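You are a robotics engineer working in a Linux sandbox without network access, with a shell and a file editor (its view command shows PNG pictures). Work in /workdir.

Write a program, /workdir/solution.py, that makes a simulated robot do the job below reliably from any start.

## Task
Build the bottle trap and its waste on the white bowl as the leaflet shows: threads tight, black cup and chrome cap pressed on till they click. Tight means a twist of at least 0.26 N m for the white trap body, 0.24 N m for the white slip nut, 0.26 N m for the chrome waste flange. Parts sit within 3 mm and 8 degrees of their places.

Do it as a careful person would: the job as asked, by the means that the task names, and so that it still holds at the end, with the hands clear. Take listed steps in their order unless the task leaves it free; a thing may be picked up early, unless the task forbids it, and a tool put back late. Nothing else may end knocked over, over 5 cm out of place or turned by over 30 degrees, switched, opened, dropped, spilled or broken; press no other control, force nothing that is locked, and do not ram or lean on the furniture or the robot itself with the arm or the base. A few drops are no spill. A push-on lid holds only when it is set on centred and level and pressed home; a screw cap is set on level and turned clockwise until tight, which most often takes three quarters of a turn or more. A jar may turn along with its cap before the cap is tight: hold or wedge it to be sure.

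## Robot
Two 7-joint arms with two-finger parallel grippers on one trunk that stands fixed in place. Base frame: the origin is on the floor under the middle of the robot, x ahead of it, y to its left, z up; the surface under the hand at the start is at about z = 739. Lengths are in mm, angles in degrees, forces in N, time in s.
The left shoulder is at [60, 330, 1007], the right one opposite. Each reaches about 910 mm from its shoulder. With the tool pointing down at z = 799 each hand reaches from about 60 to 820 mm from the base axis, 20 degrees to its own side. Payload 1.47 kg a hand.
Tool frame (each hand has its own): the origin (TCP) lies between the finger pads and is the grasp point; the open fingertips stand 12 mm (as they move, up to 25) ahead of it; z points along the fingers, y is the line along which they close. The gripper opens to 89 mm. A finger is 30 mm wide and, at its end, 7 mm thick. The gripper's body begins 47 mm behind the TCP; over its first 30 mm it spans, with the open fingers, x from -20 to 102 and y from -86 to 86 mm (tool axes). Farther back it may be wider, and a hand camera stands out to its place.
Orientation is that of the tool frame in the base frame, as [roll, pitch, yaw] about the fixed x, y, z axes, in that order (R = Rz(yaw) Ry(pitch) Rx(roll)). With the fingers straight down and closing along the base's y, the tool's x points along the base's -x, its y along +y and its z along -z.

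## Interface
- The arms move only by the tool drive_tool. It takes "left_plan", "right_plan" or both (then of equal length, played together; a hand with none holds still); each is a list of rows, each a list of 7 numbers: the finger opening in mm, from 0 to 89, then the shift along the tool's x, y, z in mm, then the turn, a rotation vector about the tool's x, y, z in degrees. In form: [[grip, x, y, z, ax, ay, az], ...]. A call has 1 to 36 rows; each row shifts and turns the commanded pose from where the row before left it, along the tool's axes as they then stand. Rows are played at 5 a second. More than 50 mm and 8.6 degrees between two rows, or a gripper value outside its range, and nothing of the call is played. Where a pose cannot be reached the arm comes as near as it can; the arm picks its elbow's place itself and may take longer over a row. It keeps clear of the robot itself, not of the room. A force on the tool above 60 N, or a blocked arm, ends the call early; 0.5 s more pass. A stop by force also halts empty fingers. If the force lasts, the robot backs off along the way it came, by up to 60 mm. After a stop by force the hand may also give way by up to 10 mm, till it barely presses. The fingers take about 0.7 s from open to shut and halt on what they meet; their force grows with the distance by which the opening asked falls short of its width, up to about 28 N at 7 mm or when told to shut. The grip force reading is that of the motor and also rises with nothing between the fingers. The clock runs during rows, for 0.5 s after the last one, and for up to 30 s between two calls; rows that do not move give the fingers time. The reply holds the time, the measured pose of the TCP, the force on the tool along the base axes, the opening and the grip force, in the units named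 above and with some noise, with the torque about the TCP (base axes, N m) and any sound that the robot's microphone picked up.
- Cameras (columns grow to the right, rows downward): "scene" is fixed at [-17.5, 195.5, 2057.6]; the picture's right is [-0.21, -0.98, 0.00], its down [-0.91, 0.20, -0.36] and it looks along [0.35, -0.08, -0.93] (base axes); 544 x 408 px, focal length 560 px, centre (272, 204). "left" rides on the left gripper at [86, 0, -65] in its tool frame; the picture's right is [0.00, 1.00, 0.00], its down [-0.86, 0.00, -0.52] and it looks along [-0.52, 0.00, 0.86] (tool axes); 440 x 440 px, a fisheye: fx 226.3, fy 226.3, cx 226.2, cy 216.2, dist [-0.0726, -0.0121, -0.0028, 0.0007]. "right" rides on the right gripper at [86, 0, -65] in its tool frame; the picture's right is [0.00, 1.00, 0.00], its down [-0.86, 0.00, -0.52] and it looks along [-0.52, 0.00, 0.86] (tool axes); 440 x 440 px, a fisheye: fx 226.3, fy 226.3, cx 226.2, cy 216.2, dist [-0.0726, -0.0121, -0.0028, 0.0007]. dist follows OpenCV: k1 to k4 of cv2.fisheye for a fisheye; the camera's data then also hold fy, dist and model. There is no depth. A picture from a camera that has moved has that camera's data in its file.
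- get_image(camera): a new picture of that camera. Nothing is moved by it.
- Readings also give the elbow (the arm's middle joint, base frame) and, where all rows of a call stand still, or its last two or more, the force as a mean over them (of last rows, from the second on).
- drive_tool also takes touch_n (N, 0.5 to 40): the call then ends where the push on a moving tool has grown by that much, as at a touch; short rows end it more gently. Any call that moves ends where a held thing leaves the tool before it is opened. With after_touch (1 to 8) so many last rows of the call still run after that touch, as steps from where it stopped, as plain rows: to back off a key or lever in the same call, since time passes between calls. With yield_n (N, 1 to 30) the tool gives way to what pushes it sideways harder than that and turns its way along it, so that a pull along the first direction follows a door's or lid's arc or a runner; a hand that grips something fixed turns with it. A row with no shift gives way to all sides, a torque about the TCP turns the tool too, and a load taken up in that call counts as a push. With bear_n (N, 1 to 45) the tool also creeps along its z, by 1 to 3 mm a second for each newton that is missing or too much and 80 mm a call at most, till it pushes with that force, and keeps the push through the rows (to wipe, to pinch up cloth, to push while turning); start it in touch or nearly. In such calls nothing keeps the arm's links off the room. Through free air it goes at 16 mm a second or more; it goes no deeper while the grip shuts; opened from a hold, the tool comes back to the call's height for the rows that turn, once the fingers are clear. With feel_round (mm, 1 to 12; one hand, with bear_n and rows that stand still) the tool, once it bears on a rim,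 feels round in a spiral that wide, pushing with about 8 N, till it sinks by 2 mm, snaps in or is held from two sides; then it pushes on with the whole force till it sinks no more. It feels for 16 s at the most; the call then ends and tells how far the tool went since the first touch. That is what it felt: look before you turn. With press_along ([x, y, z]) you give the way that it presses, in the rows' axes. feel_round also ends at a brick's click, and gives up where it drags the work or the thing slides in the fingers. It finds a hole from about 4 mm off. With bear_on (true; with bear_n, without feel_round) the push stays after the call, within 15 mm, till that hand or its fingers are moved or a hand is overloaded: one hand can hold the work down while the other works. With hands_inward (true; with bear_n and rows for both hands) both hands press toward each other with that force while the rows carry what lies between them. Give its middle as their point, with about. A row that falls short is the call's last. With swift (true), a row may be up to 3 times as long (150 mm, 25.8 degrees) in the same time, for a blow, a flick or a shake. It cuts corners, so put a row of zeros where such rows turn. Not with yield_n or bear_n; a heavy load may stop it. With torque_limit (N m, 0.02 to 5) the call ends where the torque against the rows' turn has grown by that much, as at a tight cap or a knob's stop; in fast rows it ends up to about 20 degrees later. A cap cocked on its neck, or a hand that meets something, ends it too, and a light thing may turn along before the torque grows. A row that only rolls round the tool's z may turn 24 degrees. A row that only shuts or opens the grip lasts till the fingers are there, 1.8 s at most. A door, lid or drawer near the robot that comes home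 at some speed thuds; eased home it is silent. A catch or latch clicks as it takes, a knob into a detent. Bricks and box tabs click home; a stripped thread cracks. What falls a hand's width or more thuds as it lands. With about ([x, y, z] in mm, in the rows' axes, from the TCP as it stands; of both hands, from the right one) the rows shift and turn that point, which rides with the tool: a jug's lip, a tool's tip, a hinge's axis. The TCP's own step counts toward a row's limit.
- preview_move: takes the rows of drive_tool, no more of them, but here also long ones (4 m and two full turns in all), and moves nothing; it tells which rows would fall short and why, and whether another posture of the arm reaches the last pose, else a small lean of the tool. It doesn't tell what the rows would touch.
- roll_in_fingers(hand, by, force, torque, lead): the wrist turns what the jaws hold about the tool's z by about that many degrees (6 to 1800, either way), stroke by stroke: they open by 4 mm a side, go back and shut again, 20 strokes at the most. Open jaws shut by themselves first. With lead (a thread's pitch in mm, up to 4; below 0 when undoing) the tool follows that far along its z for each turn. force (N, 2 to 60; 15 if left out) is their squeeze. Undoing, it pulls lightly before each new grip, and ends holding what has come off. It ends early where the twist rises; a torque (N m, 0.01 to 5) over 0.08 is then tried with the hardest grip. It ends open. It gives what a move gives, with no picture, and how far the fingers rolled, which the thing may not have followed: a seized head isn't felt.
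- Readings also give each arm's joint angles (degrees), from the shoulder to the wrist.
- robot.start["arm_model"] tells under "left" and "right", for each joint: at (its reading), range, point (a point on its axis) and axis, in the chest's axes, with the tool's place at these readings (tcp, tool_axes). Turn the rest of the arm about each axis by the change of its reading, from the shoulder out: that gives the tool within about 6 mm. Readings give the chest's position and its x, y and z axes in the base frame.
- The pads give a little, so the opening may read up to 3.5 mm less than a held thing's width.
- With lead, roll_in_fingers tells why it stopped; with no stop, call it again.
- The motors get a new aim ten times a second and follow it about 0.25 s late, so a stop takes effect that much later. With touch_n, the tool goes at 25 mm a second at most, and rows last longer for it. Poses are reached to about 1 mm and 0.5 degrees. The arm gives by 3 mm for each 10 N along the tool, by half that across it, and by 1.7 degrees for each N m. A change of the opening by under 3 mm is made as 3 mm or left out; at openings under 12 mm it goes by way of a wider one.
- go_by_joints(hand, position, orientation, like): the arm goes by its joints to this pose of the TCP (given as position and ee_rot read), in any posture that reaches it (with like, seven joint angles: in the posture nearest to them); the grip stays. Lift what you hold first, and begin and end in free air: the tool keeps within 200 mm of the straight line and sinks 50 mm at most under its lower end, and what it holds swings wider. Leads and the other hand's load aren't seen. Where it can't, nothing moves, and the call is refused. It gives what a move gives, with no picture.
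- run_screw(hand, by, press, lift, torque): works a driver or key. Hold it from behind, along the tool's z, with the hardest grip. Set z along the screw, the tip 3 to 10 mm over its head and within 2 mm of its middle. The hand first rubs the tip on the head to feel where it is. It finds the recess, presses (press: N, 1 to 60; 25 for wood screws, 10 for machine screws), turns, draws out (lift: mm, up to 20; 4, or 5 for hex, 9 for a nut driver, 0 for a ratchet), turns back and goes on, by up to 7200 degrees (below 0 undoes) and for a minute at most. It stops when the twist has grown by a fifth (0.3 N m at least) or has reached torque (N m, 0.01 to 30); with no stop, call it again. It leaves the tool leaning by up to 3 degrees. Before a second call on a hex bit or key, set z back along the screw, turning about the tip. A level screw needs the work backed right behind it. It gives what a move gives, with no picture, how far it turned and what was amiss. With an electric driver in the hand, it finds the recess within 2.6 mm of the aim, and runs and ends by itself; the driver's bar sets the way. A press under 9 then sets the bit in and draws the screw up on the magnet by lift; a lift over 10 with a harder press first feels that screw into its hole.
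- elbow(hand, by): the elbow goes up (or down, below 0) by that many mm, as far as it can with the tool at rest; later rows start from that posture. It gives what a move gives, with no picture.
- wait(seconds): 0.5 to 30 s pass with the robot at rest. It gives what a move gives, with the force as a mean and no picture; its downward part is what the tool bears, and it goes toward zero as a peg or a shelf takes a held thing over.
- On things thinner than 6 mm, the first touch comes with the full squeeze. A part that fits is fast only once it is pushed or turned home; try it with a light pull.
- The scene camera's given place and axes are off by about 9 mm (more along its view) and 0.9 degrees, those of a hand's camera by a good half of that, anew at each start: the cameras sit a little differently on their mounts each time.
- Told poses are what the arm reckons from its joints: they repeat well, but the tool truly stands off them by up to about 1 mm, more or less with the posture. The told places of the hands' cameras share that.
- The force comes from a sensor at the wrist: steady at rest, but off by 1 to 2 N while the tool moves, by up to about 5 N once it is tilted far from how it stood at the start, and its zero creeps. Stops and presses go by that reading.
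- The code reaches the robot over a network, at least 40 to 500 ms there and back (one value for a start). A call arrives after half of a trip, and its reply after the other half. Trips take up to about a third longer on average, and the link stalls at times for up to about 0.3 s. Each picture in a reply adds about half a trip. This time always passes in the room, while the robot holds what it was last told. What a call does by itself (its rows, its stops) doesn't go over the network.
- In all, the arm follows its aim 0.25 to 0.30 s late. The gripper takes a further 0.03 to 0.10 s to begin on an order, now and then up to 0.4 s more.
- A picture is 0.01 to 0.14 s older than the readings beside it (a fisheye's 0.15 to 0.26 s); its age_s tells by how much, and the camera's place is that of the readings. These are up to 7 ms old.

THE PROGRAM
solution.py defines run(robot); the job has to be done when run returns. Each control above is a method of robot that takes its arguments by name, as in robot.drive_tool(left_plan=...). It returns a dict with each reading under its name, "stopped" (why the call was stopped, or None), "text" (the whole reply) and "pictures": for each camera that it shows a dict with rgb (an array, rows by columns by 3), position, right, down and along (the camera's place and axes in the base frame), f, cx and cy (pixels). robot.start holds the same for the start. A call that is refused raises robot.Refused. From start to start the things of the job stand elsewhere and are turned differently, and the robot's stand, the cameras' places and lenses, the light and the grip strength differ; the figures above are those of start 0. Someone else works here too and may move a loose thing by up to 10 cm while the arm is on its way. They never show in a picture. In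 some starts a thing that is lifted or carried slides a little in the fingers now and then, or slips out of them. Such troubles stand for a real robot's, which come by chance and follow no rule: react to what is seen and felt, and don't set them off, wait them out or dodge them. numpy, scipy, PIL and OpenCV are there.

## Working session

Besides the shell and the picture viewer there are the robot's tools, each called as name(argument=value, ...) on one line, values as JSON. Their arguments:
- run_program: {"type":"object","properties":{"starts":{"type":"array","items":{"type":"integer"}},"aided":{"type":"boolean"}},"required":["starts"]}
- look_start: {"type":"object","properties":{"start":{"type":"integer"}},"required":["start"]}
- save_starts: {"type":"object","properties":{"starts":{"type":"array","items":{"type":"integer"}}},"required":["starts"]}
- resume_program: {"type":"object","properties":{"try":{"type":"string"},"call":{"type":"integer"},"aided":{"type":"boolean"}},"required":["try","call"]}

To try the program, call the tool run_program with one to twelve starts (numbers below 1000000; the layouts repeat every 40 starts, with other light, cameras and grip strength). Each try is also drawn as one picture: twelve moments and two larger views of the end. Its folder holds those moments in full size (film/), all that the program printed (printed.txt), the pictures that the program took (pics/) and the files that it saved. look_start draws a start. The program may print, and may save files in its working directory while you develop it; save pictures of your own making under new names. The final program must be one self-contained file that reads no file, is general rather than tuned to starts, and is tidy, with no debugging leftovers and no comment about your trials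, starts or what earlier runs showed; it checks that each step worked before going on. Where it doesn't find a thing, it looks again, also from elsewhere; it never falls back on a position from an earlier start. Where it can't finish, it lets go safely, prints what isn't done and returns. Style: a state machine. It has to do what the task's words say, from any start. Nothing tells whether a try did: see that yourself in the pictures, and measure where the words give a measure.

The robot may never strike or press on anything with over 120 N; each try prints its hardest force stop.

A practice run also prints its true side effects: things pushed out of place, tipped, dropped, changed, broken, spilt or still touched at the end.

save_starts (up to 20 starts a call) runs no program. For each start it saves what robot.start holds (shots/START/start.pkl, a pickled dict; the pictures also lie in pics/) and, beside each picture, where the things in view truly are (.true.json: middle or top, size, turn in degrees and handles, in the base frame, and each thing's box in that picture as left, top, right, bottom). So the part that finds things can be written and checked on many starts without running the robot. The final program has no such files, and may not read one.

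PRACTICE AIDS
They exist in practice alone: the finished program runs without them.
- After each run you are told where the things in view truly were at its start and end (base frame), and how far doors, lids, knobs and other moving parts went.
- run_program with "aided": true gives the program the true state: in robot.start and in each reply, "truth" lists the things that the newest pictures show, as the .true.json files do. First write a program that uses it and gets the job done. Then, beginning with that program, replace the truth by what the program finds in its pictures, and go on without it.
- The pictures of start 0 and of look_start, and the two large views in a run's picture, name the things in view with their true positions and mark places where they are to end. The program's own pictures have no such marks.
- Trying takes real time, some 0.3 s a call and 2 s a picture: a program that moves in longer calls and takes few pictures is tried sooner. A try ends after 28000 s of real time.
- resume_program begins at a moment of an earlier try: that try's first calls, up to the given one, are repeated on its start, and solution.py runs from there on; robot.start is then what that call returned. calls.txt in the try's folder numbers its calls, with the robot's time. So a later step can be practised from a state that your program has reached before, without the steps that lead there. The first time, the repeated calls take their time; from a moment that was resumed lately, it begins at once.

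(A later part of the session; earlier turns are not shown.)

```bash
cd /workdir; cat src/e_kit.py src/f_arm.py
```

```text
# ----------------------------------------------------------------- the kit

@dataclass(frozen=True)
class Hold:
    """A way to have the fingers on a part, in that part's frame."""
    height: float        # up to which the fingers reach along its axis
    width: float         # the opening at which they are on it
    clear: float         # the opening with which they come and go
    grip: float = 0.0    # the opening that is asked for to hold it
    depth: float = 7.0   # how far behind their ends its axis crosses them; None: at their foremost corner
    leans: tuple = (0, 10, 20, -10, 30, -20, 45, -45, 60, -60, 75, 86, -75, -86)
    ease: float = 0.0    # by which spread fingers draw in before they push it on
    give: float = 0.025  # by which the pads yield to each newton
    corner: float = 12.0  # how far off the middle of a leaning finger's end its height is taken

    def tool(self, azimuth, lean):
        """The tool's pose; a positive lean lifts the camera."""
        rotation = turn(Z * azimuth) @ DOWN @ turn(Y * lean)
        tip = fingertip(self.width)
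        corner = rotation @ [-self.corner * np.sign(lean * (90 - abs(lean))), 0, tip - 3]
        on_axis = corner if self.depth is None else rotation[:, 2] * (tip - self.depth)
        return pose([*-on_axis[:2], self.height - corner[2] + 3 * np.sign(90 - abs(lean))], rotation)


class PalmHold(Hold):
    """The gripper's body lies on a rim that the fingertips would slide off."""

    def tool(self, azimuth, lean):
        rotation = turn(Z * azimuth) @ DOWN @ turn(Y * lean)
        return pose(Z * (self.height + 18 * rotation[2, 0]) + PALM * rotation[:, 2], rotation)


@dataclass(eq=False)
class Part:
    """A part of the kit. Its frame is at its foot, with z up as it is built in."""
    name: str
    shape: Shape
    tint: tuple             # see View.tints
    tilts: tuple            # at which it can lie about, the most usual first
    holds: tuple = ()       # to carry it
    entry: float = 0.0      # heights above the board: where it meets the stack,
    rest: float = 0.0       # where it comes to rest by itself,
    home: float = 0.0       # and where it belongs
    push: float = 0.0       # the most force with which the carrying fingers push it on
    settles: bool = False   # if that usually gets it home
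    press: Hold = None      # to press it home,
    forces: tuple = ()      # with these forces in turn
    clicks: bool = False
    twist: Hold = None      # to screw it home,
    torque: float = 0.0     # to this torque at least
    pose: np.ndarray = None  # where it is, if that is known
    not_at: tuple = ()      # places where it seemed to be, but isn't
    turned: float = 0.0     # how far it has been screwed on

    @property
    def middle(self):
        return apply(self.pose, self.shape.middle)

    @property
    def skin(self):
        return apply(self.pose, self.shape.skin)


def lathed(*section):
    return Shape(Lathe(section))


def from_inside(height, grip, *leans, ease=0.0):
    """A soft ring sits on spread fingers, upright or on their corners."""
    return Hold(height, grip, 0, grip, None, leans, ease)


def from_above(height, grip, clear):
    """The fingertips press on a part, and get off it before they leave."""
    return Hold(height, grip, clear, grip, None, (0, 5, 10, 15, 20, 25))


def with_palm(height):
    return PalmHold(height, WIDEST, WIDEST, WIDEST, leans=(0, 2, 4, 7, 10), give=0)


def from_below(height, width):
    """For a part that stands on its head."""
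    return Hold(height, width, width + 16, leans=(135, -135, 120, -120))


def wedge_pose(side, lean):
    """The tool's pose on the bowl as the corners of the half open fingers meet its wall from some side."""
    rotation = turn(Z * 180) @ DOWN @ turn(-Y * lean)
    return pose(rotation=turn(Z * side)) @ pose([16, 0, 28] - rotation @ [-14, 0, fingertip(WEDGE_GAP) - 1], rotation)


WEDGE_GAP = 43.0
FULL_FORCE = 60.0
BOARD_HALF = np.array([320.0, 150.0])
BOARD_THICKNESS = 9.0
BOWL_ON_BOARD = 45 * Y
TALLEST = 99.0
THREAD_TURN = 1120.0
HOLDER = lathed((27.5, 0), (35, 0), (35, 10), (27.5, 10))
PEG = lathed((0, 0), (12, 0), (12, 16), (0, 16)).skin + [-115, 79, 0]
OUTLET = Lathe([(0, 22), (16.3, 22), (16.3, 45), (17.6, 45), (17.6, 57.3), (14.4, 57.3), (14, 27), (0, 27)],
               pose(Z * 38, turn(Y * 90)))
BODY_BARREL = Hold(42, 52.5, 66)
BODY_COLLAR = Hold(20, 52.5, 66)
OUTLET_HOLD = Hold(32.7, 34.4, 56, leans=(40, 45, 30, 20))
CUP_HOLD = Hold(4, 47.6, 70, depth=10, leans=(-78,))


def make_kit():
    """The parts, in the leaflet's order."""
    return [
        Part("white trap bowl", lathed((0, 0), (27.2, 0), (27.1, 43), (25.8, 56), (24.3, 56), (24.1, 3), (0, 3)),
             (0, 0, -0.1), (0,), press=from_above(56, 44, 44), forces=(8,)),
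        Part("green bowl seal", lathed((21.1, 0), (22.7, 0), (23.7, 6.7), (25.9, 6.9), (26, 9), (21.2, 9)),
             (-0.62, -0.3, -0.45), (0, 17), (from_inside(2, 19, 0), from_inside(2.5, 31, 45)),
             56, 54.3, 50, 54, True, from_inside(2, 19, 0, 5, 10), (22, 42, 54)),
        Part("white trap body",
             Shape(Lathe([(27.6, 0), (29.3, 0), (29.6, 15.3), (26.4, 19), (26, 58.6), (20.9, 64.7), (20.7, 84),
                          (17.2, 84), (16.5, 14), (26.3, 14)]), OUTLET),
             (0, 0, 0.3), (95, -95, 107, -107, 84, -84, 119, -119, 0),
             (Hold(66, 41.5, 62, depth=10), Hold(98, 41.5, 62, depth=10, leans=(100, -100, 115, -115)),
              Hold(17, 59, 74, depth=10, leans=(95, -95, 110, -110, 125, -125))),
             59, 52, 44.3, twist=Hold(65, 41.5, 54, leans=(0, 10, 20)), torque=0.26),
        Part("grey inlet pipe",
             lathed((14, 0), (16.1, 0), (16, 82.3), (16.3, 82.3), (16.3, 90.3), (16, 90.3), (16, 95), (13.7, 95)),
             (0, 0.03, -0.35), (0, 90, 180), (Hold(75, 31.8, 48, depth=10), from_below(20, 31.8)),
             128.3, 124.5, 98, 14, False, with_palm(95), (20, 28, 36, 44, 52, FULL_FORCE)),
        Part("blue cone washer", lathed((16.7, 0), (19.4, 0), (20.8, 3), (20.9, 9), (16.1, 9)),
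             (-0.48, 0.38, -0.15), (0, 20), (from_inside(2, 20, 45, ease=6),),
             193.3, 191.8, 125.3, 14, True, from_above(9, 36, 48), (9, 14, 22, 32, 42)),
        Part("white slip nut",
             lathed((22.4, 0), (24.6, 0), (24.8, 18.3), (23.6, 20), (16.6, 20), (17.1, 16.7), (21.7, 16.7)),
             (0, 0, 0.2), (0, 17, 90, 180), (Hold(7, 49.5, 64), from_below(15, 49.5)),
             193.3, 126, 118.3, twist=Hold(8, 49.5, 62, leans=(0, 10, 20)), torque=0.24),
        Part("black waste cup",
             lathed((17.2, 0), (19.5, 0), (19.7, 12), (23.9, 18.5), (24.2, 41.3), (26, 41.5), (25.9, 46), (21.4, 46),
                    (20.5, 18), (17, 15)),
             (0, 0.02, -1.3), (0, 80, 180), (Hold(32, 51.2, 66, depth=10), from_below(37, 47.6)),
             193.3, 176.4, 174.8, 14, False, with_palm(46), (18, 28, 38, 46, 53, FULL_FORCE), clicks=True),
        Part("yellow basin gasket", lathed((26.5, 0), (28.9, 0), (28.9, 11), (20.9, 11), (20.7, 4.5), (26.5, 4.5)),
             (0.2, -1.05, 0.1), (0, 17), (from_inside(3.3, 19, 0), from_inside(3.8, 30.5, 45)),
             220.8, 216.5, 216.5, 0, True, with_palm(11), (6, 9, 14, 20)),
        Part("chrome waste flange",
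             lathed((14, 0), (18.8, 0), (19.5, 24.5), (28.5, 24.5), (28.9, 31), (19.8, 32), (17.7, 28.7),
                    (17.3, 3.7), (13.5, 3.5)),
             (0, 0.03, -0.35), (0, 20, 68, 180), (Hold(23, 57.6, 72), from_below(18, 38)),
             227.9, 208, 202.3, twist=Hold(26.1, 57.6, 70, leans=(0, 5, 10, 15, 20), corner=2), torque=0.26),
        Part("teal hair catcher",
             lathed((0, 0), (16.6, 0), (16.8, 20), (14.4, 20), (14.8, 3), (4, 3), (3.8, 44), (0, 44)),
             (-0.88, 0, -0.5), (0, 20, 90, 118), (Hold(31, 8, 26),),
             234, 205.5, 205.5, 0, True, from_above(43.3, 0, 0), (8,)),
        Part("chrome waste cap",
             lathed((4.5, 0), (8.3, 0), (8.3, 11.5), (25.3, 11.8), (25.8, 15.3), (15, 18), (0, 19), (0, 10), (4.5, 10)),
             (0, 0, 0), (0, 35, 65, 180), (Hold(7, 51.9, 66), from_below(10, 16.6)),
             249.5, 241.3, 239.8, 14, False, from_above(18, 0, 0), (18, 28, 38, 46, 53, FULL_FORCE), clicks=True),
    ]


# -------------------------------------------------------------------- arms

MOST_GIVE = 38.0


class Setback(Exception):
    """A step didn't work out."""
    weight = 1


class Obstacle(Setback):
    """A hand has touched something where there should be room."""


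class Knock(Obstacle):
    """An arm has run into something."""
    weight = 3


class Refusal(Setback):
    """The robot has refused a call, and nothing has moved."""


class Link:
    """The robot's controls, with their latest readings and the number of clicks heard."""

    def __init__(self, robot):
        self.robot, self.readings, self.clicks = robot, robot.start, 0

    def call(self, control, **arguments):
        try:
            reply = getattr(self.robot, control)(**arguments)
        except self.robot.Refused as refusal:
            raise Refusal(f"{control} was refused: {refusal}") from refusal
        if "left_position" in reply:
            self.readings = reply
        self.clicks += any(line.startswith("heard") and ("snap" in line or "click" in line)
                           for line in reply["text"].splitlines())
        return reply


class Kinematics:
    """An arm's joints, for postures with the elbow up."""

    STIFFNESS = np.array([1.5, 1.5, 1.0, 1.0, 1.0, 0.8, 0.8]) * 1e6

    def __init__(self, model, chest):
        self.rest = np.array(model["at"])
        self.low, self.high = np.array(model["range"]).T
        self.points = apply(chest, model["point"])
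        self.axes = unit(model["axis"]) @ chest[:3, :3].T
        axes = Rotation.from_matrix(np.transpose(model["tool_axes"])).as_matrix()
        self.tool = chest @ pose(model["tcp"], axes)
        self.shoulder = self.points[0]

    def forward(self, joints):
        """The tool's pose, and each joint's place and axis."""
        rotation, shift, points, axes = np.eye(3), np.zeros(3), [], []
        for point, axis, angle in zip(self.points, self.axes, joints - self.rest):
            points.append(rotation @ point + shift)
            axes.append(rotation @ axis)
            rotation = rotation @ turn(axis * angle)
            shift = points[-1] - rotation @ point
        return pose(shift, rotation) @ self.tool, np.array(points), np.array(axes)

    def limbs(self, joints):
        """The wrist and the forearm as balls: their centres and radii."""
        tool, points, _ = self.forward(joints)
        centres = np.vstack([apply(tool, np.outer([-190, -220, -250], Z)), np.linspace(points[6], points[5], 4)[1:],
                             np.linspace(points[5], points[3], 9)[1:]])
        return centres, np.where(np.arange(len(centres)) < 3, 46, 62)

    def hull(self, joints):
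        """Groups of points that wrap the wrist and the forearm."""
        ball = unit(np.mgrid[-1:2, -1:2, -1:2].reshape(3, -1).T)
        return [centre + radius * ball for centre, radius in zip(*self.limbs(joints))]

    def give(self, joints, force):
        """The shift and the turn by which the tool yields to a force."""
        tool, points, axes = self.forward(joints)
        levers, along = tool[:3, 3] - points, tool[:3, 2]
        bends = axes * (np.sum(np.cross(levers, force) * axes, axis=1) / self.STIFFNESS)[:, None]
        shift = np.cross(bends, levers).sum(axis=0) + 0.15 * (force + along * (force @ along))
        return shift, np.degrees(bends.sum(axis=0))

    def strain(self, joints, margin=0):
        """How awkward a posture is; infinite near a joint's limit or the trunk, stretched out, or with a low wrist."""
        tool, points, _ = self.forward(joints)
        wrist, rise = points[5] - self.shoulder, points[5, 2] - tool[2, 3]
        spare = min(*joints - self.low, *self.high - joints, abs(joints[5]))
        if min(spare - 8, 642 - norm(wrist), norm(wrist[:2]) - 220, wrist[0] - 146, rise + 30) < margin:
            return np.inf
        excesses = [(norm(wrist) - 560) / 50, (300 - norm(wrist[:2])) / 50, (220 - wrist[0]) / 50,
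                    (joints[0] - 45) / 25, abs(joints[4]) / 80, (30 - abs(joints[5])) / 15, 0.7 * (joints[5] < 0),
                    (joints[5] - 100) / 30, abs(joints[6]) / 140]
        return np.sum(np.maximum(excesses, 0) ** 2)

    def solve(self, target, seed=None):
        """Joint angles for a pose, near a seed if there is one; or None."""
        wrist, sense = apply(target, -247 * Z) - self.shoulder, np.sign(self.axes[0, 2])
        if norm(wrist) > 755:
            return None
        roll = wrap(heading(swing(target[:3, 2], -Z) @ target[:3, 0]) - heading(wrist))
        joints = np.array([sense * heading(wrist), 20, 0, 90, 0, 70, -sense * roll] if seed is None else seed)
        free = [0, 1, 3, 4, 5, 6]
        for _ in range(25):
            tool, points, axes = self.forward(joints)
            error = np.r_[(target[:3, 3] - tool[:3, 3]) / 5, turn_vector(target @ inverse(tool))]
            if norm(error) < 0.05:
                if seed is None:
                    flipped = joints * [1, 1, 1, 1, 1, -1, 1] + [0, 0, 0, 0, 180, 0, 180]
                    seed = joints = min(wrap(joints), wrap(flipped), key=self.strain)
                return joints if self.strain(joints) < np.inf and np.abs(joints - seed).max() < 30 else None
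            slopes = np.hstack([np.cross(axes, tool[:3, 3] - points) * np.radians(1) / 5, axes])[free]
            step = np.linalg.solve(slopes @ slopes.T + 1e-3 * np.eye(6), slopes @ error)
            joints[free] += step * min(1, 25 / np.abs(step).max())
            joints[3] = max(joints[3], 35)
        return None


class Arm:
    """One arm: its readings, the pose that it was last told, what it carries, and its camera."""

    def __init__(self, link, name):
        self.link, self.name = link, name
        start = link.robot.start
        chest = pose(start["chest position"], np.transpose(start["chest axes"]))
        self.kinematics = Kinematics(start["arm_model"][name], chest)
        self.calibration = Calibration()
        self.side = np.sign(self.kinematics.shoulder[1])
        self.home = pose(self.kinematics.shoulder + [300, 110 * self.side, 80], turn(Z * (180 + 20 * self.side)) @ DOWN)
        self.aim, self.grip = self.tool, WIDEST
        self.mate, self.load, self.retreat = None, None, None

    def read(self, what):
        return np.array(self.link.readings[f"{self.name}_{what}"], float)

    @property
    def told_tool(self):
        return pose(self.read("position"), Rotation.from_euler("xyz", self.read("ee_rot"), degrees=True).as_matrix())

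    @property
    def tool(self):
        return shifted(self.told_tool, self.calibration.offset)

    @property
    def joints(self):
        return self.read("joint angles")

    @property
    def gap(self):
        return float(self.read("finger_gap"))

    def hull(self):
        """Groups of points that wrap the hand, the wrist and the forearm."""
        shares = np.mgrid[0:1:5j, 0:1:5j, 0:1:6j].reshape(3, -1).T
        hand = [apply(self.tool, low + shares * (high - low)) for low, high in hand_boxes(self.gap)]
        return hand + self.kinematics.hull(self.joints)

    def has(self, hold):
        return abs(self.gap - hold.width) < 4

    def outward(self, point):
        return unit((point - self.kinematics.shoulder) * [1, 1, 0])

    def _ending(self, reply, is_guarded=False):
        """How a move ended: "done", "felt" at the touch or twist asked for, or "lost" as a thing left the tool."""
        stopped = reply["stopped"] or ""
        short = apart(self.aim, self.tool)[0] if "out of reach" in reply["text"] else 0
        for arm in (self, self.mate) if stopped else (self,) if short else ():
            arm.aim = arm.tool
        if "left the tool" in stopped:
            return "lost"
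        if "asked" in stopped or (is_guarded and "its limit" in stopped):
            return "felt"
        if stopped:
            raise (Knock if "its limit" in stopped else Setback)(f"the {self.name} arm was stopped: {stopped}")
        if short > 20:
            raise Setback(f"the {self.name} arm has fallen short")
        return "done"

    def play(self, poses, **guard):
        """Plays one row for each pose, and tells how that ended."""
        for start in range(0, len(poses), 36):
            rows = []
            for target in poses[start:start + 36]:
                step = inverse(self.aim) @ target
                shift, twist = step[:3, 3].round(1), turn_vector(step).round(1)
                rows.append([float(value) for value in (self.grip, *shift, *twist)])
                self.aim = self.aim @ pose(shift, turn(twist))
            reply = self.link.call("drive_tool", **{f"{self.name}_plan": rows}, **guard)
            ending = self._ending(reply, bool(guard))
            if ending != "done":
                return ending
        return "done"

    def move(self, target, step=30.0, **guard):
        """Moves straight to a pose; tells if the guard ended the move."""
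        for _ in range(6):
            distance, angle = apart(self.aim, target)
            count = int(max(distance / step, angle / 8.2)) + 1
            ending = self.play([between(self.aim, target, (row + 1) / count) for row in range(count)], **guard)
            if ending != "lost":
                return ending == "felt"
        raise Setback(f"the {self.name} arm is stopped again and again")

    def feel(self, target, step=2.2, force=4):
        """Moves slowly toward a pose; tells if it touched something on the way."""
        return self.move(target, step, touch_n=force)

    def reach_in(self, target):
        """Moves slowly to a pose at which the open fingers are round a part."""
        if self.feel(target, 5) and self.feel(target) and apart(self.tool, target)[0] > 3.5:
            raise Obstacle(f"the {self.name} hand has met something on its way")

    def roll(self, angle):
        count = int(abs(angle) / 23) + 1
        self.play([self.aim @ pose(rotation=turn(Z * angle * (row + 1) / count)) for row in range(count)])

    def back_out(self):
        """Draws the arm back from its work, the way it came."""
        if self.retreat is not None:
            (place, direction), self.retreat = self.retreat, None
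            distance = (place - self.aim[:3, 3]) @ direction
            if distance > 1:
                self.move(shifted(self.aim, distance * direction), 14)

    def swing_to(self, target, joints):
        """Goes to a pose and posture with all joints turning steadily; a wide arc is taken in halves."""
        postures = np.linspace(self.joints, joints, 9)
        poses = np.array([self.kinematics.forward(posture)[0] for posture in postures])
        way = poses[:, :3, 3]
        is_short = np.abs(joints - self.joints).max() < 20
        if norm(way - np.linspace(way[0], way[-1], 9)).max() < 140 and way[:, 2].min() > min(way[::8, 2]) - 35:
            try:
                return self._swing(target, joints)
            except Refusal:
                if is_short:
                    raise
        self.swing_to(poses[4], postures[4])
        return self.swing_to(target, joints)

    def _swing(self, target, joints):
        angles = Rotation.from_matrix(target[:3, :3]).as_euler("xyz", degrees=True)
        for _ in range(3):
            reply = self.link.call("go_by_joints", hand=self.name, orientation=angles.tolist(), like=joints.tolist(),
                                   position=(target[:3, 3] - self.calibration.offset).tolist())
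            self.aim = target
            if self._ending(reply) != "lost" and np.abs(joints - self.joints).max() < 30:
                return
        raise Setback(f"the {self.name} arm doesn't take the posture that it is told")

    def loaded(self, target, push, against=Z):
        """The aim that keeps the tool at a pose while it pushes against some direction."""
        shift, bend = self.kinematics.give(self.joints, against)
        push = min(push, MOST_GIVE / norm(shift))
        return pose(target[:3, 3] - push * shift, turn(-push * bend) @ target[:3, :3])

    def bear(self, push, tool):
        """Pushes down from where it is, keeping over a pose; returns the force that it meets."""
        self.move(self.loaded(pose([*tool[:2, 3], self.tool[2, 3]], tool[:3, :3]), push), 4)
        if push >= FULL_FORCE and self.read("contact_force")[2] < 43:
            along = unit(self.aim[:3, 3] - self.tool[:3, 3]) @ self.aim[:3, :3]
            self.play([self.aim] * 4, bear_n=45, press_along=along.tolist())
        return self.read("contact_force")[2]

        if opening != self.grip:
            self.grip = opening
            try:
                self.move(self.aim)
            except Knock:  # a jolt as the fingers meet a part halts them
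                self.move(self.aim)

    def settle(self):
        """Lets the unloaded arm come to rest; later moves are reckoned from where it then stands."""
        self.link.call("wait", seconds=0.5)
        self.aim = self.tool

    def look(self):
        self.settle()
        picture = self.link.call("get_image", camera=self.name)["pictures"][self.name]
        return View(picture, self.told_tool, self.gap, self.calibration)
```

```bash
cd /workdir/dev; ls ../runs | tail -22; cat wrap.py | head -120; cat rs.py; cat exp_j.py; cat mk.sh seg.sh
```

```text
055_start3029
055_start3030
055_start3031
055_start3032
055_start3033
055_start3034
055_start3035
056_start3029
057_start3032
058_start3032
059_start3032
060_start3032
061_start3032
062_start3032
063_start3032
064_start3032
065_start3032
066_start3032
067_start3032
068_start3032
069_start3032
070_start3032


# ================= DEV WRAPPER =================
import os,re,sys,time,pickle,traceback
np.set_printoptions(precision=1,suppress=True,linewidth=200)
_STD=('time_s','left_','right_','chest','left joints','right joints')
class Stop(Exception): pass
class Rec:
    def __init__(s,robot):
        s.r=robot; s.Refused=robot.Refused; s.start=robot.start; s.T={}; s.n=0; s.t=0; s.t0=time.time()
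        for t in robot.start.get('truth') or []: s.T[t['name']]=t
    def __getattr__(s,k):
        def f(**kw):
            if time.time()-s.t0>REAL_LIMIT: raise Stop('real time')
            r=getattr(s.r,k)(**kw); s.n+=1; s.t=r.get('time_s',s.t)
            for t in r.get('truth') or []: s.T[t['name']]=t
            ex=[l[:100] for l in r['text'].split('\n') if not l.startswith(_STD) and l!='taken' and 'stops so far' not in l]
            h=kw.get('hand') or ('left' if 'left_plan' in kw else 'right' if 'right_plan' in kw else None)
            if h:
                rows=kw.get(h+'_plan'); g=lambda w:np.array(r[h+'_'+w]); fr=sys._getframe(2); names=[]
                while fr and len(names)<2:
                    if fr.f_code.co_name not in('play','move','_swing','swing_to','w','feel','<lambda>'): names.append(fr.f_code.co_name)
                    fr=fr.f_back
                print('    .',s.n,'%.0fs'%s.t,h[0],'<'.join(names),len(rows) if rows else 'J',g('position'),'F',g('contact_force'),'Tz %.2f'%g('wrist_torque')[2],'g',r[h+'_finger_gap'],'' if rows else 'dq%.0f'%np.abs(g('joint angles')-kw['like']).max(),'j3=%.0f'%g('joint angles')[2],*[e.replace('the force on the tool changed by as much as was asked','TOUCH').split(';')[0] for e in ex])
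            elif ex and k!='wait' or any('heard' in e for e in ex): print('    .',s.n,k,ex)
            return r
        return f
def _short(p): return p.name.split()[-1] if p else '-'
def snapshot(B,state,rec):
    import copy
    k=B.bench.kit; ix=lambda p:p and k.index(p); d=B.destination
    return copy.deepcopy(dict(state=state,n=rec.n,t=rec.t,bench={a:getattr(B.bench,a) for a in('level','board','leaflet','peg')},stack=len(B.bench.stack),parts=[(p.pose,p.turned) for p in k],
      arms=[dict(cal=vars(a.calibration),aim=a.aim,grip=a.grip,retreat=a.retreat,load=a.load and dict(vars(a.load),part=ix(a.load.part),hold=a.load.part.holds.index(a.load.hold))) for a in B.pilot.arms],
      arm=B.pilot.arms.index(B.arm),part=ix(B.part),own={a:getattr(B,a) for a in('setbacks','attempts','surveys','is_on_stack')},clicks=B.link.clicks,dest=d and (d[0].name,*d[1:])))
def restore(B,s,rec):
    k=B.bench.kit; vars(B.bench).update(s['bench']); B.bench.stack=k[:s['stack']]; vars(B).update(s['own']); rec.n=s['n']; rec.t=s['t']
    for p,(w,t) in zip(k,s['parts']): p.pose,p.turned=w,t
    for a,d in zip(B.pilot.arms,s['arms']):
        vars(a.calibration).update(d['cal']); a.aim=a.tool if d['aim'] is None else d['aim']; a.grip=a.gap if d['grip'] is None else d['grip']; a.retreat=d['retreat']; l=d['load']
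        a.load=l and Load(**dict(l,part=k[l['part']],hold=k[l['part']].holds[l['hold']]))
    B.arm=B.pilot.arms[s['arm']]; B.part=s['part'] and k[s['part']]; B.link.clicks=s['clicks']; B.pilot.variety=.5*B.setbacks
    if s['dest']: B.destination=Destination(State[s['dest'][0]],*s['dest'][1:])
    B.calibrate=lambda:(EXPERIMENT(B,rec),State[s['state'].upper()])[1]
RESUME=[]
def EXPERIMENT(B,rec): pass
def run(robot):
    out=sys.stdout; sys.stdout=open('log.txt','w',buffering=1); rec=Rec(robot); B=Builder(rec); notes=[]; shots=[]; snaps=[]; G=globals()
    if robot.start['time_s']>0: restore(B,min(RESUME,key=lambda s:abs(s['t']-robot.start['time_s'])),rec)
    def tru(p,W=None):
        t=rec.T.get(p.name); b=rec.T.get('white trap bowl')
        if not t: return ''
        s='true '+str(t['centre'])+' z%.0f yaw%.0f t%d'%(t['foot_top_z'][0]-B.bench.level,t['yaw'],t['tilt'])
        if W is not None: s+=' err '+str(apply(W,p.shape.middle+X*14*(p is B.body))-t['centre'])+' t%.1f yaw%.0f'%(tilt_of(W),heading(W[:3,0]))
        if p in(B.body,B.nut) and b: s+=' bowl yaw%.0f t%d body yaw%.0f'%(b['yaw'],b['tilt'],rec.T[B.body.name]['yaw'])
        return s
    def spy(owner,name,say):
        f=owner[name] if isinstance(owner,dict) else getattr(owner,name)
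        def w(*a,**k):
            r=f(*a,**k)
            try: say(r,*a)
            except Exception as e: print('   spyerr',name,e)
            return r
        owner.__setitem__(name,w) if isinstance(owner,dict) else setattr(owner,name,w)
    def look(v,a):
        shots.append(dict(n=rec.n,state=B.state,part=B.part and B.part.name,arm=a.name,rgb=v.rgb.astype(np.uint8),view={k:x for k,x in vars(v).items() if k not in('rgb','calibration')},cal=vars(a.calibration),T=dict(rec.T),gap=a.gap,load=a.load and a.load.in_tool.copy(),poses={p.name:None if p.pose is None else p.pose.copy() for p in B.bench.kit},level=B.bench.level))
    spy(Arm,'look',look)
    def fit(r,p,*a):
        fr=sys._getframe(2); c=fr.f_code.co_name
        if c=='<genexpr>': c=fr.f_back.f_code.co_name
        if c in('see_load','is_at','find_on_stack','see_outlet'): print('   fit',c,_short(p),'%.2f'%r[0],'moved',r[1][:3,3]-a[1][:3,3],tru(p,r[1]))
    spy(G,'rated_fit',fit)
    spy(G,'refine',lambda r,p,*a:sys._getframe(2).f_code.co_name!='sightings' and print('   refine',_short(p),'%.2f'%r[0],tru(p,r[1])))
    spy(G,'fit_pose',lambda r,sh,v,g,*a:sys._getframe(2).f_code.co_name in('set_on','see_stack') and print('   support %.2f'%r[1],r[0][:3,3]-g[:3,3],tru(B.bench.highest,r[0])))
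    spy(G,'fit_mount',lambda r,b,v,*a:print('   mount %.2f'%r[0],v[0].calibration.mount[:3,3],turn_vector(v[0].calibration.mount),tru(b,pose(r[1]))))
    spy(G,'find_board',lambda r,*a:print('   board',r[:3,3],heading(r[:3,0]),rec.T.get('trap parts board')))
    spy(G,'find_leaflet',lambda r,*a:print('   leaflet',r.mean(0),heading(r[-1]-r[28]),norm(r[-1]-r[28]),rec.T.get('trap leaflet')))
    spy(G,'find_parts',lambda r,parts,*a:[print('   found' if p in r else '   MISSING',_short(p),tru(p,r.get(p)) or p in r and (r[p][:3,3],tilt_of(r[p]))) for p in parts])
    spy(G,'find_outlet',lambda r,*a:print('   outlet %.2f yaw %.0f'%r,tru(B.body)))
    spy(Wrench,'__init__',lambda r,w,*a:print('   wrench',w.arm.name,w.lean,w.low,w.high))
    spy(Wrench,'twist',lambda r,w:print('   twist %.2f turned %.0f'%(r,w.part.turned)))
    spy(B,'press_home',lambda r,p,*a:print('   pressed',_short(p),'%.1f'%r,'clicks',B.link.clicks))
    for st in State:
        def w(name=st.name.lower(),f=getattr(B,st.name.lower())):
            snaps.append(snapshot(B,name,rec)); B.state=name; print('==',name,_short(B.part),rec.n,'%.0fs'%rec.t,'real %.0f'%(time.time()-rec.t0))
            if name=='choose' and len(B.bench.stack)>=STOP_AT: raise Stop('stop at')
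            try: r=f()
            except Setback as e:
                notes.append(f'{name}({_short(B.part)})@{rec.n}: {e}'[:150])
                if len(notes)>=DEV_SETBACKS: print(e); raise Stop('setbacks')
                raise
            if name=='grasp' and B.arm.load: l=B.arm.load; print('   load',B.arm.name,'lean %.0f'%(angle_between(l.grasp[:3,2],-Z)*np.sign(l.grasp[2,0])),r)
            return r
        setattr(B,st.name.lower(),w)
    end='END'
    try: B.run()
    except Stop as e: end=str(e)
    except Exception: traceback.print_exc(file=sys.stdout); end='CRASH '+traceback.format_exc()[-300:]
    pickle.dump(shots,open('shots.pkl','wb')); pickle.dump(snaps,open('snaps.pkl','wb'))
    msg=f'{end} built {len(B.bench.stack)-1} t={rec.t:.0f} real={time.time()-rec.t0:.0f} '+' | '.join(notes); print('RESULT',msg); sys.stdout=out; print(msg)
# rs.py RUN:CALL[:state] ... : appends the states to resume from to solution.py
from shots import *
import base64,zlib,re,mock
out=[]
for a in sys.argv[1:]:
    run,n,*st=a.split(':'); n=int(n); f=f'/workdir/runs/{run}/snaps.pkl'
    if os.path.exists(f): s=next(s for s in pickle.load(open(f,'rb')) if s['n']==n and s['state']!='calibrate')
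    else:
        S=load(run); m=next(m for l in open(f'/workdir/runs/{run}/log.txt') if (m:=re.match(r'== (\w+) (\S+) (\d+) (\d+)s',l)) and int(m[3])==n)
        nx=next((s for s in S if s['n']>n),S[-1]); M=mock.Mock(int(run.split('start')[1])%40); kit=make_kit(); lv=nx['level']; bd=shifted(M.board,Z*(lv-M.board[2,3]))
        k=list(KIT).index(m[2]); P=[nx['poses'][p.name] for p in kit]; stack=k+(m[1]=='choose')
        if m[1]=='screw' and k==2:
            last=[s for s in S if s['n']<n][-1]; P[2]=pose([*P[1][:2,3],lv+52],turn(Z*last['T'][kit[2].name]['yaw']))
        s=dict(state=m[1],n=n,t=int(m[4]),bench=dict(level=lv,board=bd,leaflet=M.leaf,peg=apply(bd,PEG)),stack=stack,parts=[(p,0.) for p in P],
          arms=[dict(cal=[s for s in S if s['arm']==h][-1]['cal'],aim=None,grip=None,retreat=None,load=None) for h in HANDS],arm=HANDS.index([s for s in S if s['n']<=n][-1]['arm']),part=k,
          own=dict(setbacks=0,attempts=0,surveys=0,is_on_stack=m[1]!='choose'),clicks=0,dest=None)
    if st: s['state']=st[0]
    out.append(s); print(run,s['state'],s['t'])
open('/workdir/solution.py','a').write('import base64,zlib\nRESUME=pickle.loads(zlib.decompress(base64.b64decode(%r)))\n'%base64.b64encode(zlib.compress(pickle.dumps(out))))
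def twist_test(B,rec,tag):
    pipe=B.bench.kit[3]; h=B.pilot.nearer(B.bowl.middle).mate; ph=Hold(45,31.8,56,depth=10)
    room=Room(B.bench,h,(ph.clear,ph.width),B.bench.stack)
    for lean in (-84,-78):
        c,t=B.pilot.best(room,[B.bench.on_stack(pipe.home)@ph.tool(y,lean) for y in AZIMUTHS],back=STAND_OFF)
        if t is not None: break
    else: return print('TEST',tag,'impossible',file=sys.__stdout__)
    B.pilot.approach(h,t,-STAND_OFF*t[:3,2],ph.clear); h.reach_in(t); h.set_grip(0)
    rel=lambda:rec.T[pipe.name]['yaw']-rec.T[B.body.name]['yaw']
    r0=rel(); h.move(turned(t,turn(Z*6),B.bench.on_stack(0)[:3,3]),2); r=wrap(rel()-r0); h.move(t,2); h.set_grip(ph.clear); h.back_out()
    print('TEST',tag,rec.n,'LOOSE' if abs(r)>2 else 'fast',r,file=sys.__stdout__); return abs(r)>2
def EXPERIMENT(B,rec):
    P=lambda *a,**k:print(*a,file=sys.__stdout__,**k)
    a=B.pilot.nearer(B.bowl.middle); h=a.mate; Z0={}; call=B.link.call; pipe=B.bench.kit[3]
    def spy(control,**kw):
        r=call(control,**kw)
        if B.state=='screw':
            for x in (a,h):
                if x.gap>65: Z0[x]=x.read('contact_force'),x.read('wrist_torque')
            if h.gap<65 and len(Z0)==2:
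                F=sum(x.read('contact_force')-Z0[x][0] for x in (a,h))
                M=sum(x.read('wrist_torque')-Z0[x][1]+np.cross((x.tool[:3,3]-B.bench.on_stack(110)[:3,3])/1000,x.read('contact_force')-Z0[x][0]) for x in (a,h))
                P('%d:%.0f,%.0f,z%.0f/%.0f'%(rec.n,F[2],100*norm(M[:2]),rec.T[B.body.name]['foot_top_z'][0]-B.bench.level-44,rec.T[pipe.name]['foot_top_z'][0]-B.bench.level-98),end=' ')
        return r
    B.link.call=spy
    ch=B.choose
    def choose():
        if len(B.bench.stack)>8 and twist_test(B,rec,_short(B.part)): raise Stop('loose')
        if not B.bench.loose:
            for f in (28,38,47,47):
                B.part.forces=(18,f); B.link.clicks=0; B.press_home(B.part,B.pilot.arms,5)
                if twist_test(B,rec,'press %d'%f): raise Stop('loose')
        return ch()
    B.choose=choose
# mk.sh STOP_AT DEV_SETBACKS REAL_LIMIT  (no args: the clean program)
cd /workdir; cat src/*.py > solution.py
if [ -n "$1" ]; then cat dev/wrap.py >> solution.py; echo "STOP_AT,DEV_SETBACKS,REAL_LIMIT=$1,$2,$3" >> solution.py; fi
python3 -m py_compile solution.py && rm -rf __pycache__
# seg.sh RUN from to
awk -v a="$2" -v b="$3" '/^==/{n=$4} /^    \./{n=$2} n>=a && n<=b' /workdir/runs/$1/log.txt | sed -e 's/stopped in row/row/; s/([a-z]* hand)//; s/ j3=-\?[0-9]*//; s/  */ /g' | cut -c1-${4:-150}
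```

```bash
cd /workdir/runs; for r in 05[6-9]* 06* 070*; do echo "## $r"; head -c 1300 $r/printed.txt; echo; done | cut -c1-200 | head -190
```

```text
## 056_start3029
EXP stuck F [1.2 0.9 1. ] bowl z-2.0 y-80 t0; seal z48.0 y168 t0; body z42.0 y-88 t0; pipe z96.0 y75 t0; washer z123.0 y54 t0; nut z116.0 y-92 t0; cup z173.0 y-122 t0; gasket z215.0 y-100 t0; flange z
EXP bear 10 1022.0 [1.5 1.  8.8]
EXP bear 15 1021.4 [ 1.8  0.9 13.3]
EXP bear 22 1006.9 [1.7 0.5 1. ]
EXP pushed F [1.4 0.5 0.9] bowl z-2.0 y-80 t0; seal z48.0 y168 t0; body z42.0 y-88 t0; pipe z96.0 y76 t1; washer z123.0 y54 t0; nut z116.0 y-92 t0; cup z173.0 y-122 t1; gasket z215.0 y-99 t1; flange z
EXP rolled F [1.1 0.8 0.9] bowl z-2.0 y-80 t0; seal z48.0 y168 t0; body z42.0 y-88 t0; pipe z96.0 y76 t1; washer z123.0 y54 t0; nut z116.0 y-92 t0; cup z173.0 y-122 t1; gasket z215.0 y-99 t1; flange z
EXP felt F [1.4 0.3 1.9] bowl z-2.0 y-80 t0; seal z48.0 y168 t0; body z42.0 y-88 t0; pipe z96.0 y76 t0; washer z123.0 y54 t0; nut z116.0 y-92 t0; cup z173.0 y-122 t0; gasket z215.0 y-99 t0; flange z20
exp built 8 t=1170 real=100 

## 057_start3032
EXP start F [0.8 0.6 0.1] bowl z-0.0 y-168 t0; seal z50.0 y-158 t0; body z44.0 y-95 t0; pipe z98.0 y76 t0; washer z125.0 y103 t0; nut z118.0 y-11 t0; cup z175.0 y98 t0; gasket z217.0 y133 t0; flange z
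EXP turned 40 F [0.8 0.4 2.8] bowl z-0.0 y-168 t0; seal z50.0 y-159 t0; body z44.0 y-96 t0; pipe z98.0 y35 t0; washer z125.0 y103 t0; nut z118.0 y-12 t0; cup z175.0 y58 t0; gasket z217.0 y93 t0; flang
EXP back F [0.5 0.4 2.8] bowl z-0.0 y-168 t0; seal z50.0 y-159 t0; body z44.0 y-95 t0; pipe z98.0 y75 t0; washer z125.0 y103 t0; nut z118.0 y-11 t0; cup z175.0 y98 t0; gasket z217.0 y133 t0; flange z2
EXP lift 3 F [ 0.7  0.2 -1.4] bowl z-0.0 y-168 t0; seal z50.0 y-158 t0; body z44.0 y-95 t0; pipe z99.0 y75 t0; washer z125.0 y103 t0; nut z118.0 y-11 t0; cup z176.0 y98 t0; gasket z218.0 y133 t0; flan
EXP lift 6 F [ 0.8  0.7 -1.4] bowl z-0.0 y-168 t0; seal z50.0 y-158 t0; body z44.0 y-95 t0; pipe z104.0 y75 t0; washer z125.0 y103 t0; nut z118.0 y-11 t0; cup z181.0 y98 t0; gasket z223.0 y133 t0; fla
EXP 
## 058_start3032
EXP pipe start Fz 0.0 body z44 y45; pipe z98 y-137; cup z-0 y65;
EXP pipe turn Fz -0.5 body z44 y30; pipe z98 y-152; cup z-0 y65;
EXP pipe lift Fz -1.4 body z49 y45; pipe z103 y-137; cup z-0 y65;
EXP nut start Fz -0.2 body z44 y-91; pipe z98 y86; cup z-0 y65;
EXP nut turn Fz -0.7 body z44 y-106; pipe z98 y71; cup z-0 y65;
EXP nut lift Fz -1.5 body z48 y-91; pipe z102 y86; cup z-0 y65;
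EXP cup start Fz -0.6 body z44 y-91; pipe z98 y86; cup z175 y110;
EXP cup turn Fz -0.7 body z44 y-106; pipe z98 y71; cup z175 y95;
EXP cup lift Fz -2.4 body z48 y-91; pipe z102 y86; cup z179 y110;
EXP flange start Fz -0.1 body z44 y-92; pipe z98 y78; cup z175 y102;
EXP flange turn Fz 0.1 body z44 y-92; pipe z98 y63; cup z175 y87;
EXP flange lift Fz -1.5 body z44 y-92; pipe z103 y78; cup z180 y102;
stop at built 8 t=1110 real=1165 

## 059_start3032
EXP gripped 606 body,pipe [-91.  86.] turned by [5. 5.]
EXP stroke 288 618 body,pipe [-91.  86.] turned by [5. 5.]
EXP stroke 576 630 body,pipe [-91.  86.] turned by [5. 5.]
EXP stroke 864 642 body,pipe [-91.  86.] turned by [2. 5.]
EXP stroke 1060 654 body,pipe [-90.  86.] turned by [1. 5.]
EXP stroke 1121 665 body,pipe [-90.  86.] turned by [0. 5.]
EXP stroke 1130 680 body,pipe [-91.  80.] turned by [0. 5.]
exp built 7 t=1122 real=637 

## 060_start3032
EXP first 736 weight 1.7 body 44 pipe 103 cup 180
EXP pressed -0.3552232076990549
EXP after press 759 weight 1.6 body 44 pipe 104 cup 181
EXP from 15 stops at 0.4
EXP from 24 stops at 0.2
EXP from 29 stops at 0.0
EXP from 33 stops at 0.1
EXP pressed 0.04477679230092235
EXP after refit 790 weight 1.5 body 44 pipe 103 cup 180
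loose built 8 t=1319 real=170 

## 061_start3032
EXP first 736 weight 1.5 body 44 pipe 103 cup 180
EXP pressed -0.15522320769912312
EXP after press 759 weight 1.4 body 44 pipe 104 cup 181
EXP from 38 stops at 0.0
EXP from 45 stops at 0.3
EXP from 55 stops at 0.3
EXP from 75 stops at 0.3
EXP pressed -0.15522320769912312
EXP after refit 790 weight 1.6 body 44 pipe 103 cup 180
loose built 8 t=1337 real=228 

## 062_start3032
EXP first w 1.4 body 49 pipe 104
EXP f10 d0 r0 F[ 0.2 -0.5  8.3] M[6. 2. 0.] w 1.4 body 49 pipe 103
EXP f5 d0 r10 F[-0.1 -0.8  3.9] M[12. -1.  1.] w 1.6 body 49 pipe 103
EXP f5 d1 r0 F[-0.4  0.2  3.8] M[-1.  0.  1.] w 1.4 body 49 pipe 103
EXP f5 d2 r0 F[-1.1  0.5  4.4] M[ 3. -0.  1.] w 1.3 body 49 pipe 103
EXP f5 d3 r0 F[-1.5  0.   4.8] M[ 8. -3. -0.] w 1.4 body 49 pipe 103
EXP f10 d0 r10 F[0.1 0.4 8.1] M[-9.  0.  1.] w 0.2 body 44 pipe 103
EXP f10 d1 r0 F[-0.2 -0.3  8.1] M[  5. -11.   1.] w 0.2 body 44 pipe 103
EXP f10 d2 r0 F[-1.3  0.8  8.7] M[ -6. -13.   0.] w 0.3 body 44 pipe 104
EXP f10 d3 r0 F[-1.1  0.3  9.4] M[ -7. -11.   1.] w 0.2 body 44 pipe 104
EXP f5 d5 r0 F[-1.   1.2  4.7] M[-8.  6. -1.] w 0.1 body 44 pipe 104
EXP f5 d7 r0 F[-1.5  0.4  5. ] M[11.  9.  2.] w 0.2 body 44 pipe 104
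EXP f18 d0 r0 F[ 0.4  0.2 15.2] M[-3. -1. -0.] w 0.2 body 44 pipe 104
EXP f18 d0 r10 F[ 0.  -0.3 14. ] M[ 2. -1.  1.] w 0.2 body 44 pipe 105
EXP f18 d2 r0 F[ 0.   0.5 13.7] M[-8.  2. -1.] w 0.0 body 44 pipe 105
EXP f18 d4 r0 F[-1.1 -0.3 11.1] M[ 1. -9. -1.] w 0.1 body 44 pipe 107
loose built 6 t=1049 real=448 

## 063_start3032
wait 911s 0.0; wait 922s 0.0; wait 932s 0.0; wait 942s 0.0; wait 953s 0.0; wait 963s 0.0; side 967s 0.0; side 971s -7.0; loose built 6 t=974 real=233 

## 064_start3032
d2.0 F0.9/0.4 M0.08 t0/0/0 904s 0.0
d2.0 F0.4/0.4 M0.10 t0/0/0 908s 0.0
d3.0 F0.8/0.2 M0.10 t0/0/0 912s 0.0
d3.0 F0.8/0.1 M0.08 t0/0/0 916s 0.0
d3.0 F1.3/0.0 M0.11 t0/0/0 920s 0.0
d3.0 F0.4/0.4 M0.11 t1/0/0 924s 0.0
d3.0 F0.8/0.8 M0.09 t0/0/0 928s 0.0
d3.0 F0.9/0.4 M0.10 t0/0/0 932s 0.0
d4.0 F1.0/0.8 M0.05 t1/0/0 936s -7.0
loose built 6 t=939 real=130 

## 065_start3032
d2.0 F0.6/0.1 M0.18 t0/0/0 572s 0.0
d3.0 F1.2/0.0 M0.14 t0/0/0 576s 0.0
d3.0 F1.2/0.1 M0.18 t0/0/0 580s -1.0
d4.0 F1.8/0.5 M0.20 t1/1/0 584s 0.0
d4.0 F1.8/0.7 M0.20 t1/1/0 588s 0.0
d5.0 F2.3/0.8 M0.20 t1/1/0 593s 0.0
d5.0 F1.4/0.6 M0.18 t1/1/0 597s 0.0
d6.0 F2.0/1.1 M0.22 t1/1/0 602s 0.0
d6.0 F2.3/0.6 M0.19 t1/1/0 607s 0.0
d7.0 F2.6/2.1 M0.20 t2/1/0 612s 0.0
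d8.0 F2.6/2.2 M0.25 t2/2/0 616s 1.0
d9.0 F3.0/2.7 M0.24 t2/2/0 622s 0.0
d10.0 F3.0/2.5 M0.32 t3/2/0 627s 1.0
d12.0 F3.5/2.8 M0.40 t3/2/0 633s 0.0
exp built 3 t=636 real=205 

## 066_start3032
d2.0 F1.0/0.3 M0.09 t1/1/0 820s -1.0
d3.0 F1.4/0.5 M0.13 t1/1/0 824s 0.0
d3.0 F0.6/0.7 M0.10 t1/1/0 828s 0.0
d4.0 F1.4/1.0 M0.05 t1/1/0 832s -1.0
d4.0 F1.2/1.6 M0.16 t1/1/0 837s 0.0
d5.0 F2.0/0.9 M0.07 t1/1/0 841s 0.0
d5.0 F2.0/1.0 M0.05 t1/1/0 846s 0.0
d6.0 F2.5/1.4 M0.14 t1/1/0 850s -1.0
d6.0 F2.8/1.2 M0.10 t1/1/0 854s 0.0
d7.0 F2.6/1.5 M0.08 t2/1/0 859s 0.0
d8.0 F3.1/1.2 M0.11 t2/1/0 864s 0.0
d9.0 F3.1/2.9 M0.22 t3/1/0 869s 0.0
d10.0 F3.6/2.6 M0.27 t3/2/0 874s 0.0
d12.0 F3.8/2.7 M0.20 t3/2/0 880s 0.0
exp built 5 t=883 real=221 

## 067_start3032
-84 1.123864025581776
gap 31.6
pipe d3.0 F1.6/0.6 M0.14/-0.02 t0/0/0 y-91/86/110 908s 0.0
pipe d4.0 F0.8/0.6 M0.06/0.01 t1/0/0 y-91/86/110 912s 6.0
loose built 6 t=912 real=40 

## 068_start3032
-84 1.123864025581776
gap 31.6
pipe d3.0 F1.5/0.3 M0.13/0.00 t0/0/0 y-91/86/110 908s 0.0
pipe d4.0 F2.5/0.9 M0.20/0.01 t1/1/1 y-91/86/110 912s 5.0
waited 917s 5.0
pushed F0.4/2.1 M0.09/-0.02 t0/0/0 y-89/86/109 922s 6.0
pushed F0.4/7.1 M0.07/0.02 t0/0/0 y-89/86/110 927s 6.0
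from 4 stops at 0.0
back 931s 6.0
from 15 stops at 0.4
back 936s 6.0
from 29 stops at 0.6
back 944s 6.0
from 36 stops at 0.4
back 953s 6.0
exp built 6 t=953 real=136 

## 069_start3032
f0 d2.0 F0.6/0.6 M0.02 t0/1/0 0.0 Tz0.00
f0 d3.0 F0.7/0.8 M0.16 t1/1/0 0.0 Tz0.01
f0 d4.0 F1.4/0.7 M0.11 t1/1/0 0.0 Tz0.06
f0 d5.0 F1.6/3.2 M0.07 t1/1/0 0.0 Tz0.06
f0 d7.0 F2.7/3.5 M0.20 t2/1/0 0.0 Tz0.07
f0 d9.0 F3.5/4.0 M0.16 t2/2/0 -1.0 Tz0.07
f0 d4.0 F0.6/2.0 M0.08 t2/1/0 0.0 Tz0.05
f0 d2.0 F0.9/-0.1 M0.14 t1/1/0 1.0 Tz0.01
f0 d0.0 F0.8/-0.3 M0.17 t0/1/0 -1.0 Tz0.01
f0 d-2.0 F2.0/-0.2 M0.25 t1/1/0 1.0 Tz0.02
f0 d-4.0 F2.6/0.6 M0.26 t1/0/0 0.0 Tz0.03
f0 d-6.0 F2.7/2.2 M0.29 t2/1/0 0.0 Tz0.04
f0 d0.0 F0.5/2.2 M0.17 t1/0/0 0.0 Tz0.02
f10 d0.0 F0.2/8.2 M0.17 t0/0/0 -4.0 Tz0.06
f10 d1.0 F0.6/8.2 M0.13 t0/0/0 0.0 Tz0.07
f10 d2.0 F0.5/8.0 M0.09 t0/0/0 1.0 Tz0.11
f10 d4.0 F2.7/8.9 M0.03 t1/1/0 -1.0 Tz0.11
f10 d6.0 F2.8/9.2 M0.16 t1/1/0 -3.0 Tz0.10
f0 d0.0 F1.1/-0.1 M0.11 t0/0/0 0.0 Tz0.01
exp built 5 t=884 real=264 

## 070_start3032
600:0,1,z-0/-0 601:-2,5,z5/5 602:-2,3,z4/5 603:-2,16,z5/5 604:-3,4,z3/3 605:-2,23,z4/4 606:-2,14,z5/5 607:-2,1,z5/5 608:-2,3,z5/5 609:-2,5,z5/5 610:-2,18,z3/3 611:-2,8,z4/4 612:-2,3,z5/5 613:-2,5,z5/5
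loose built 8 t=1178 real=728 screw(flan
```

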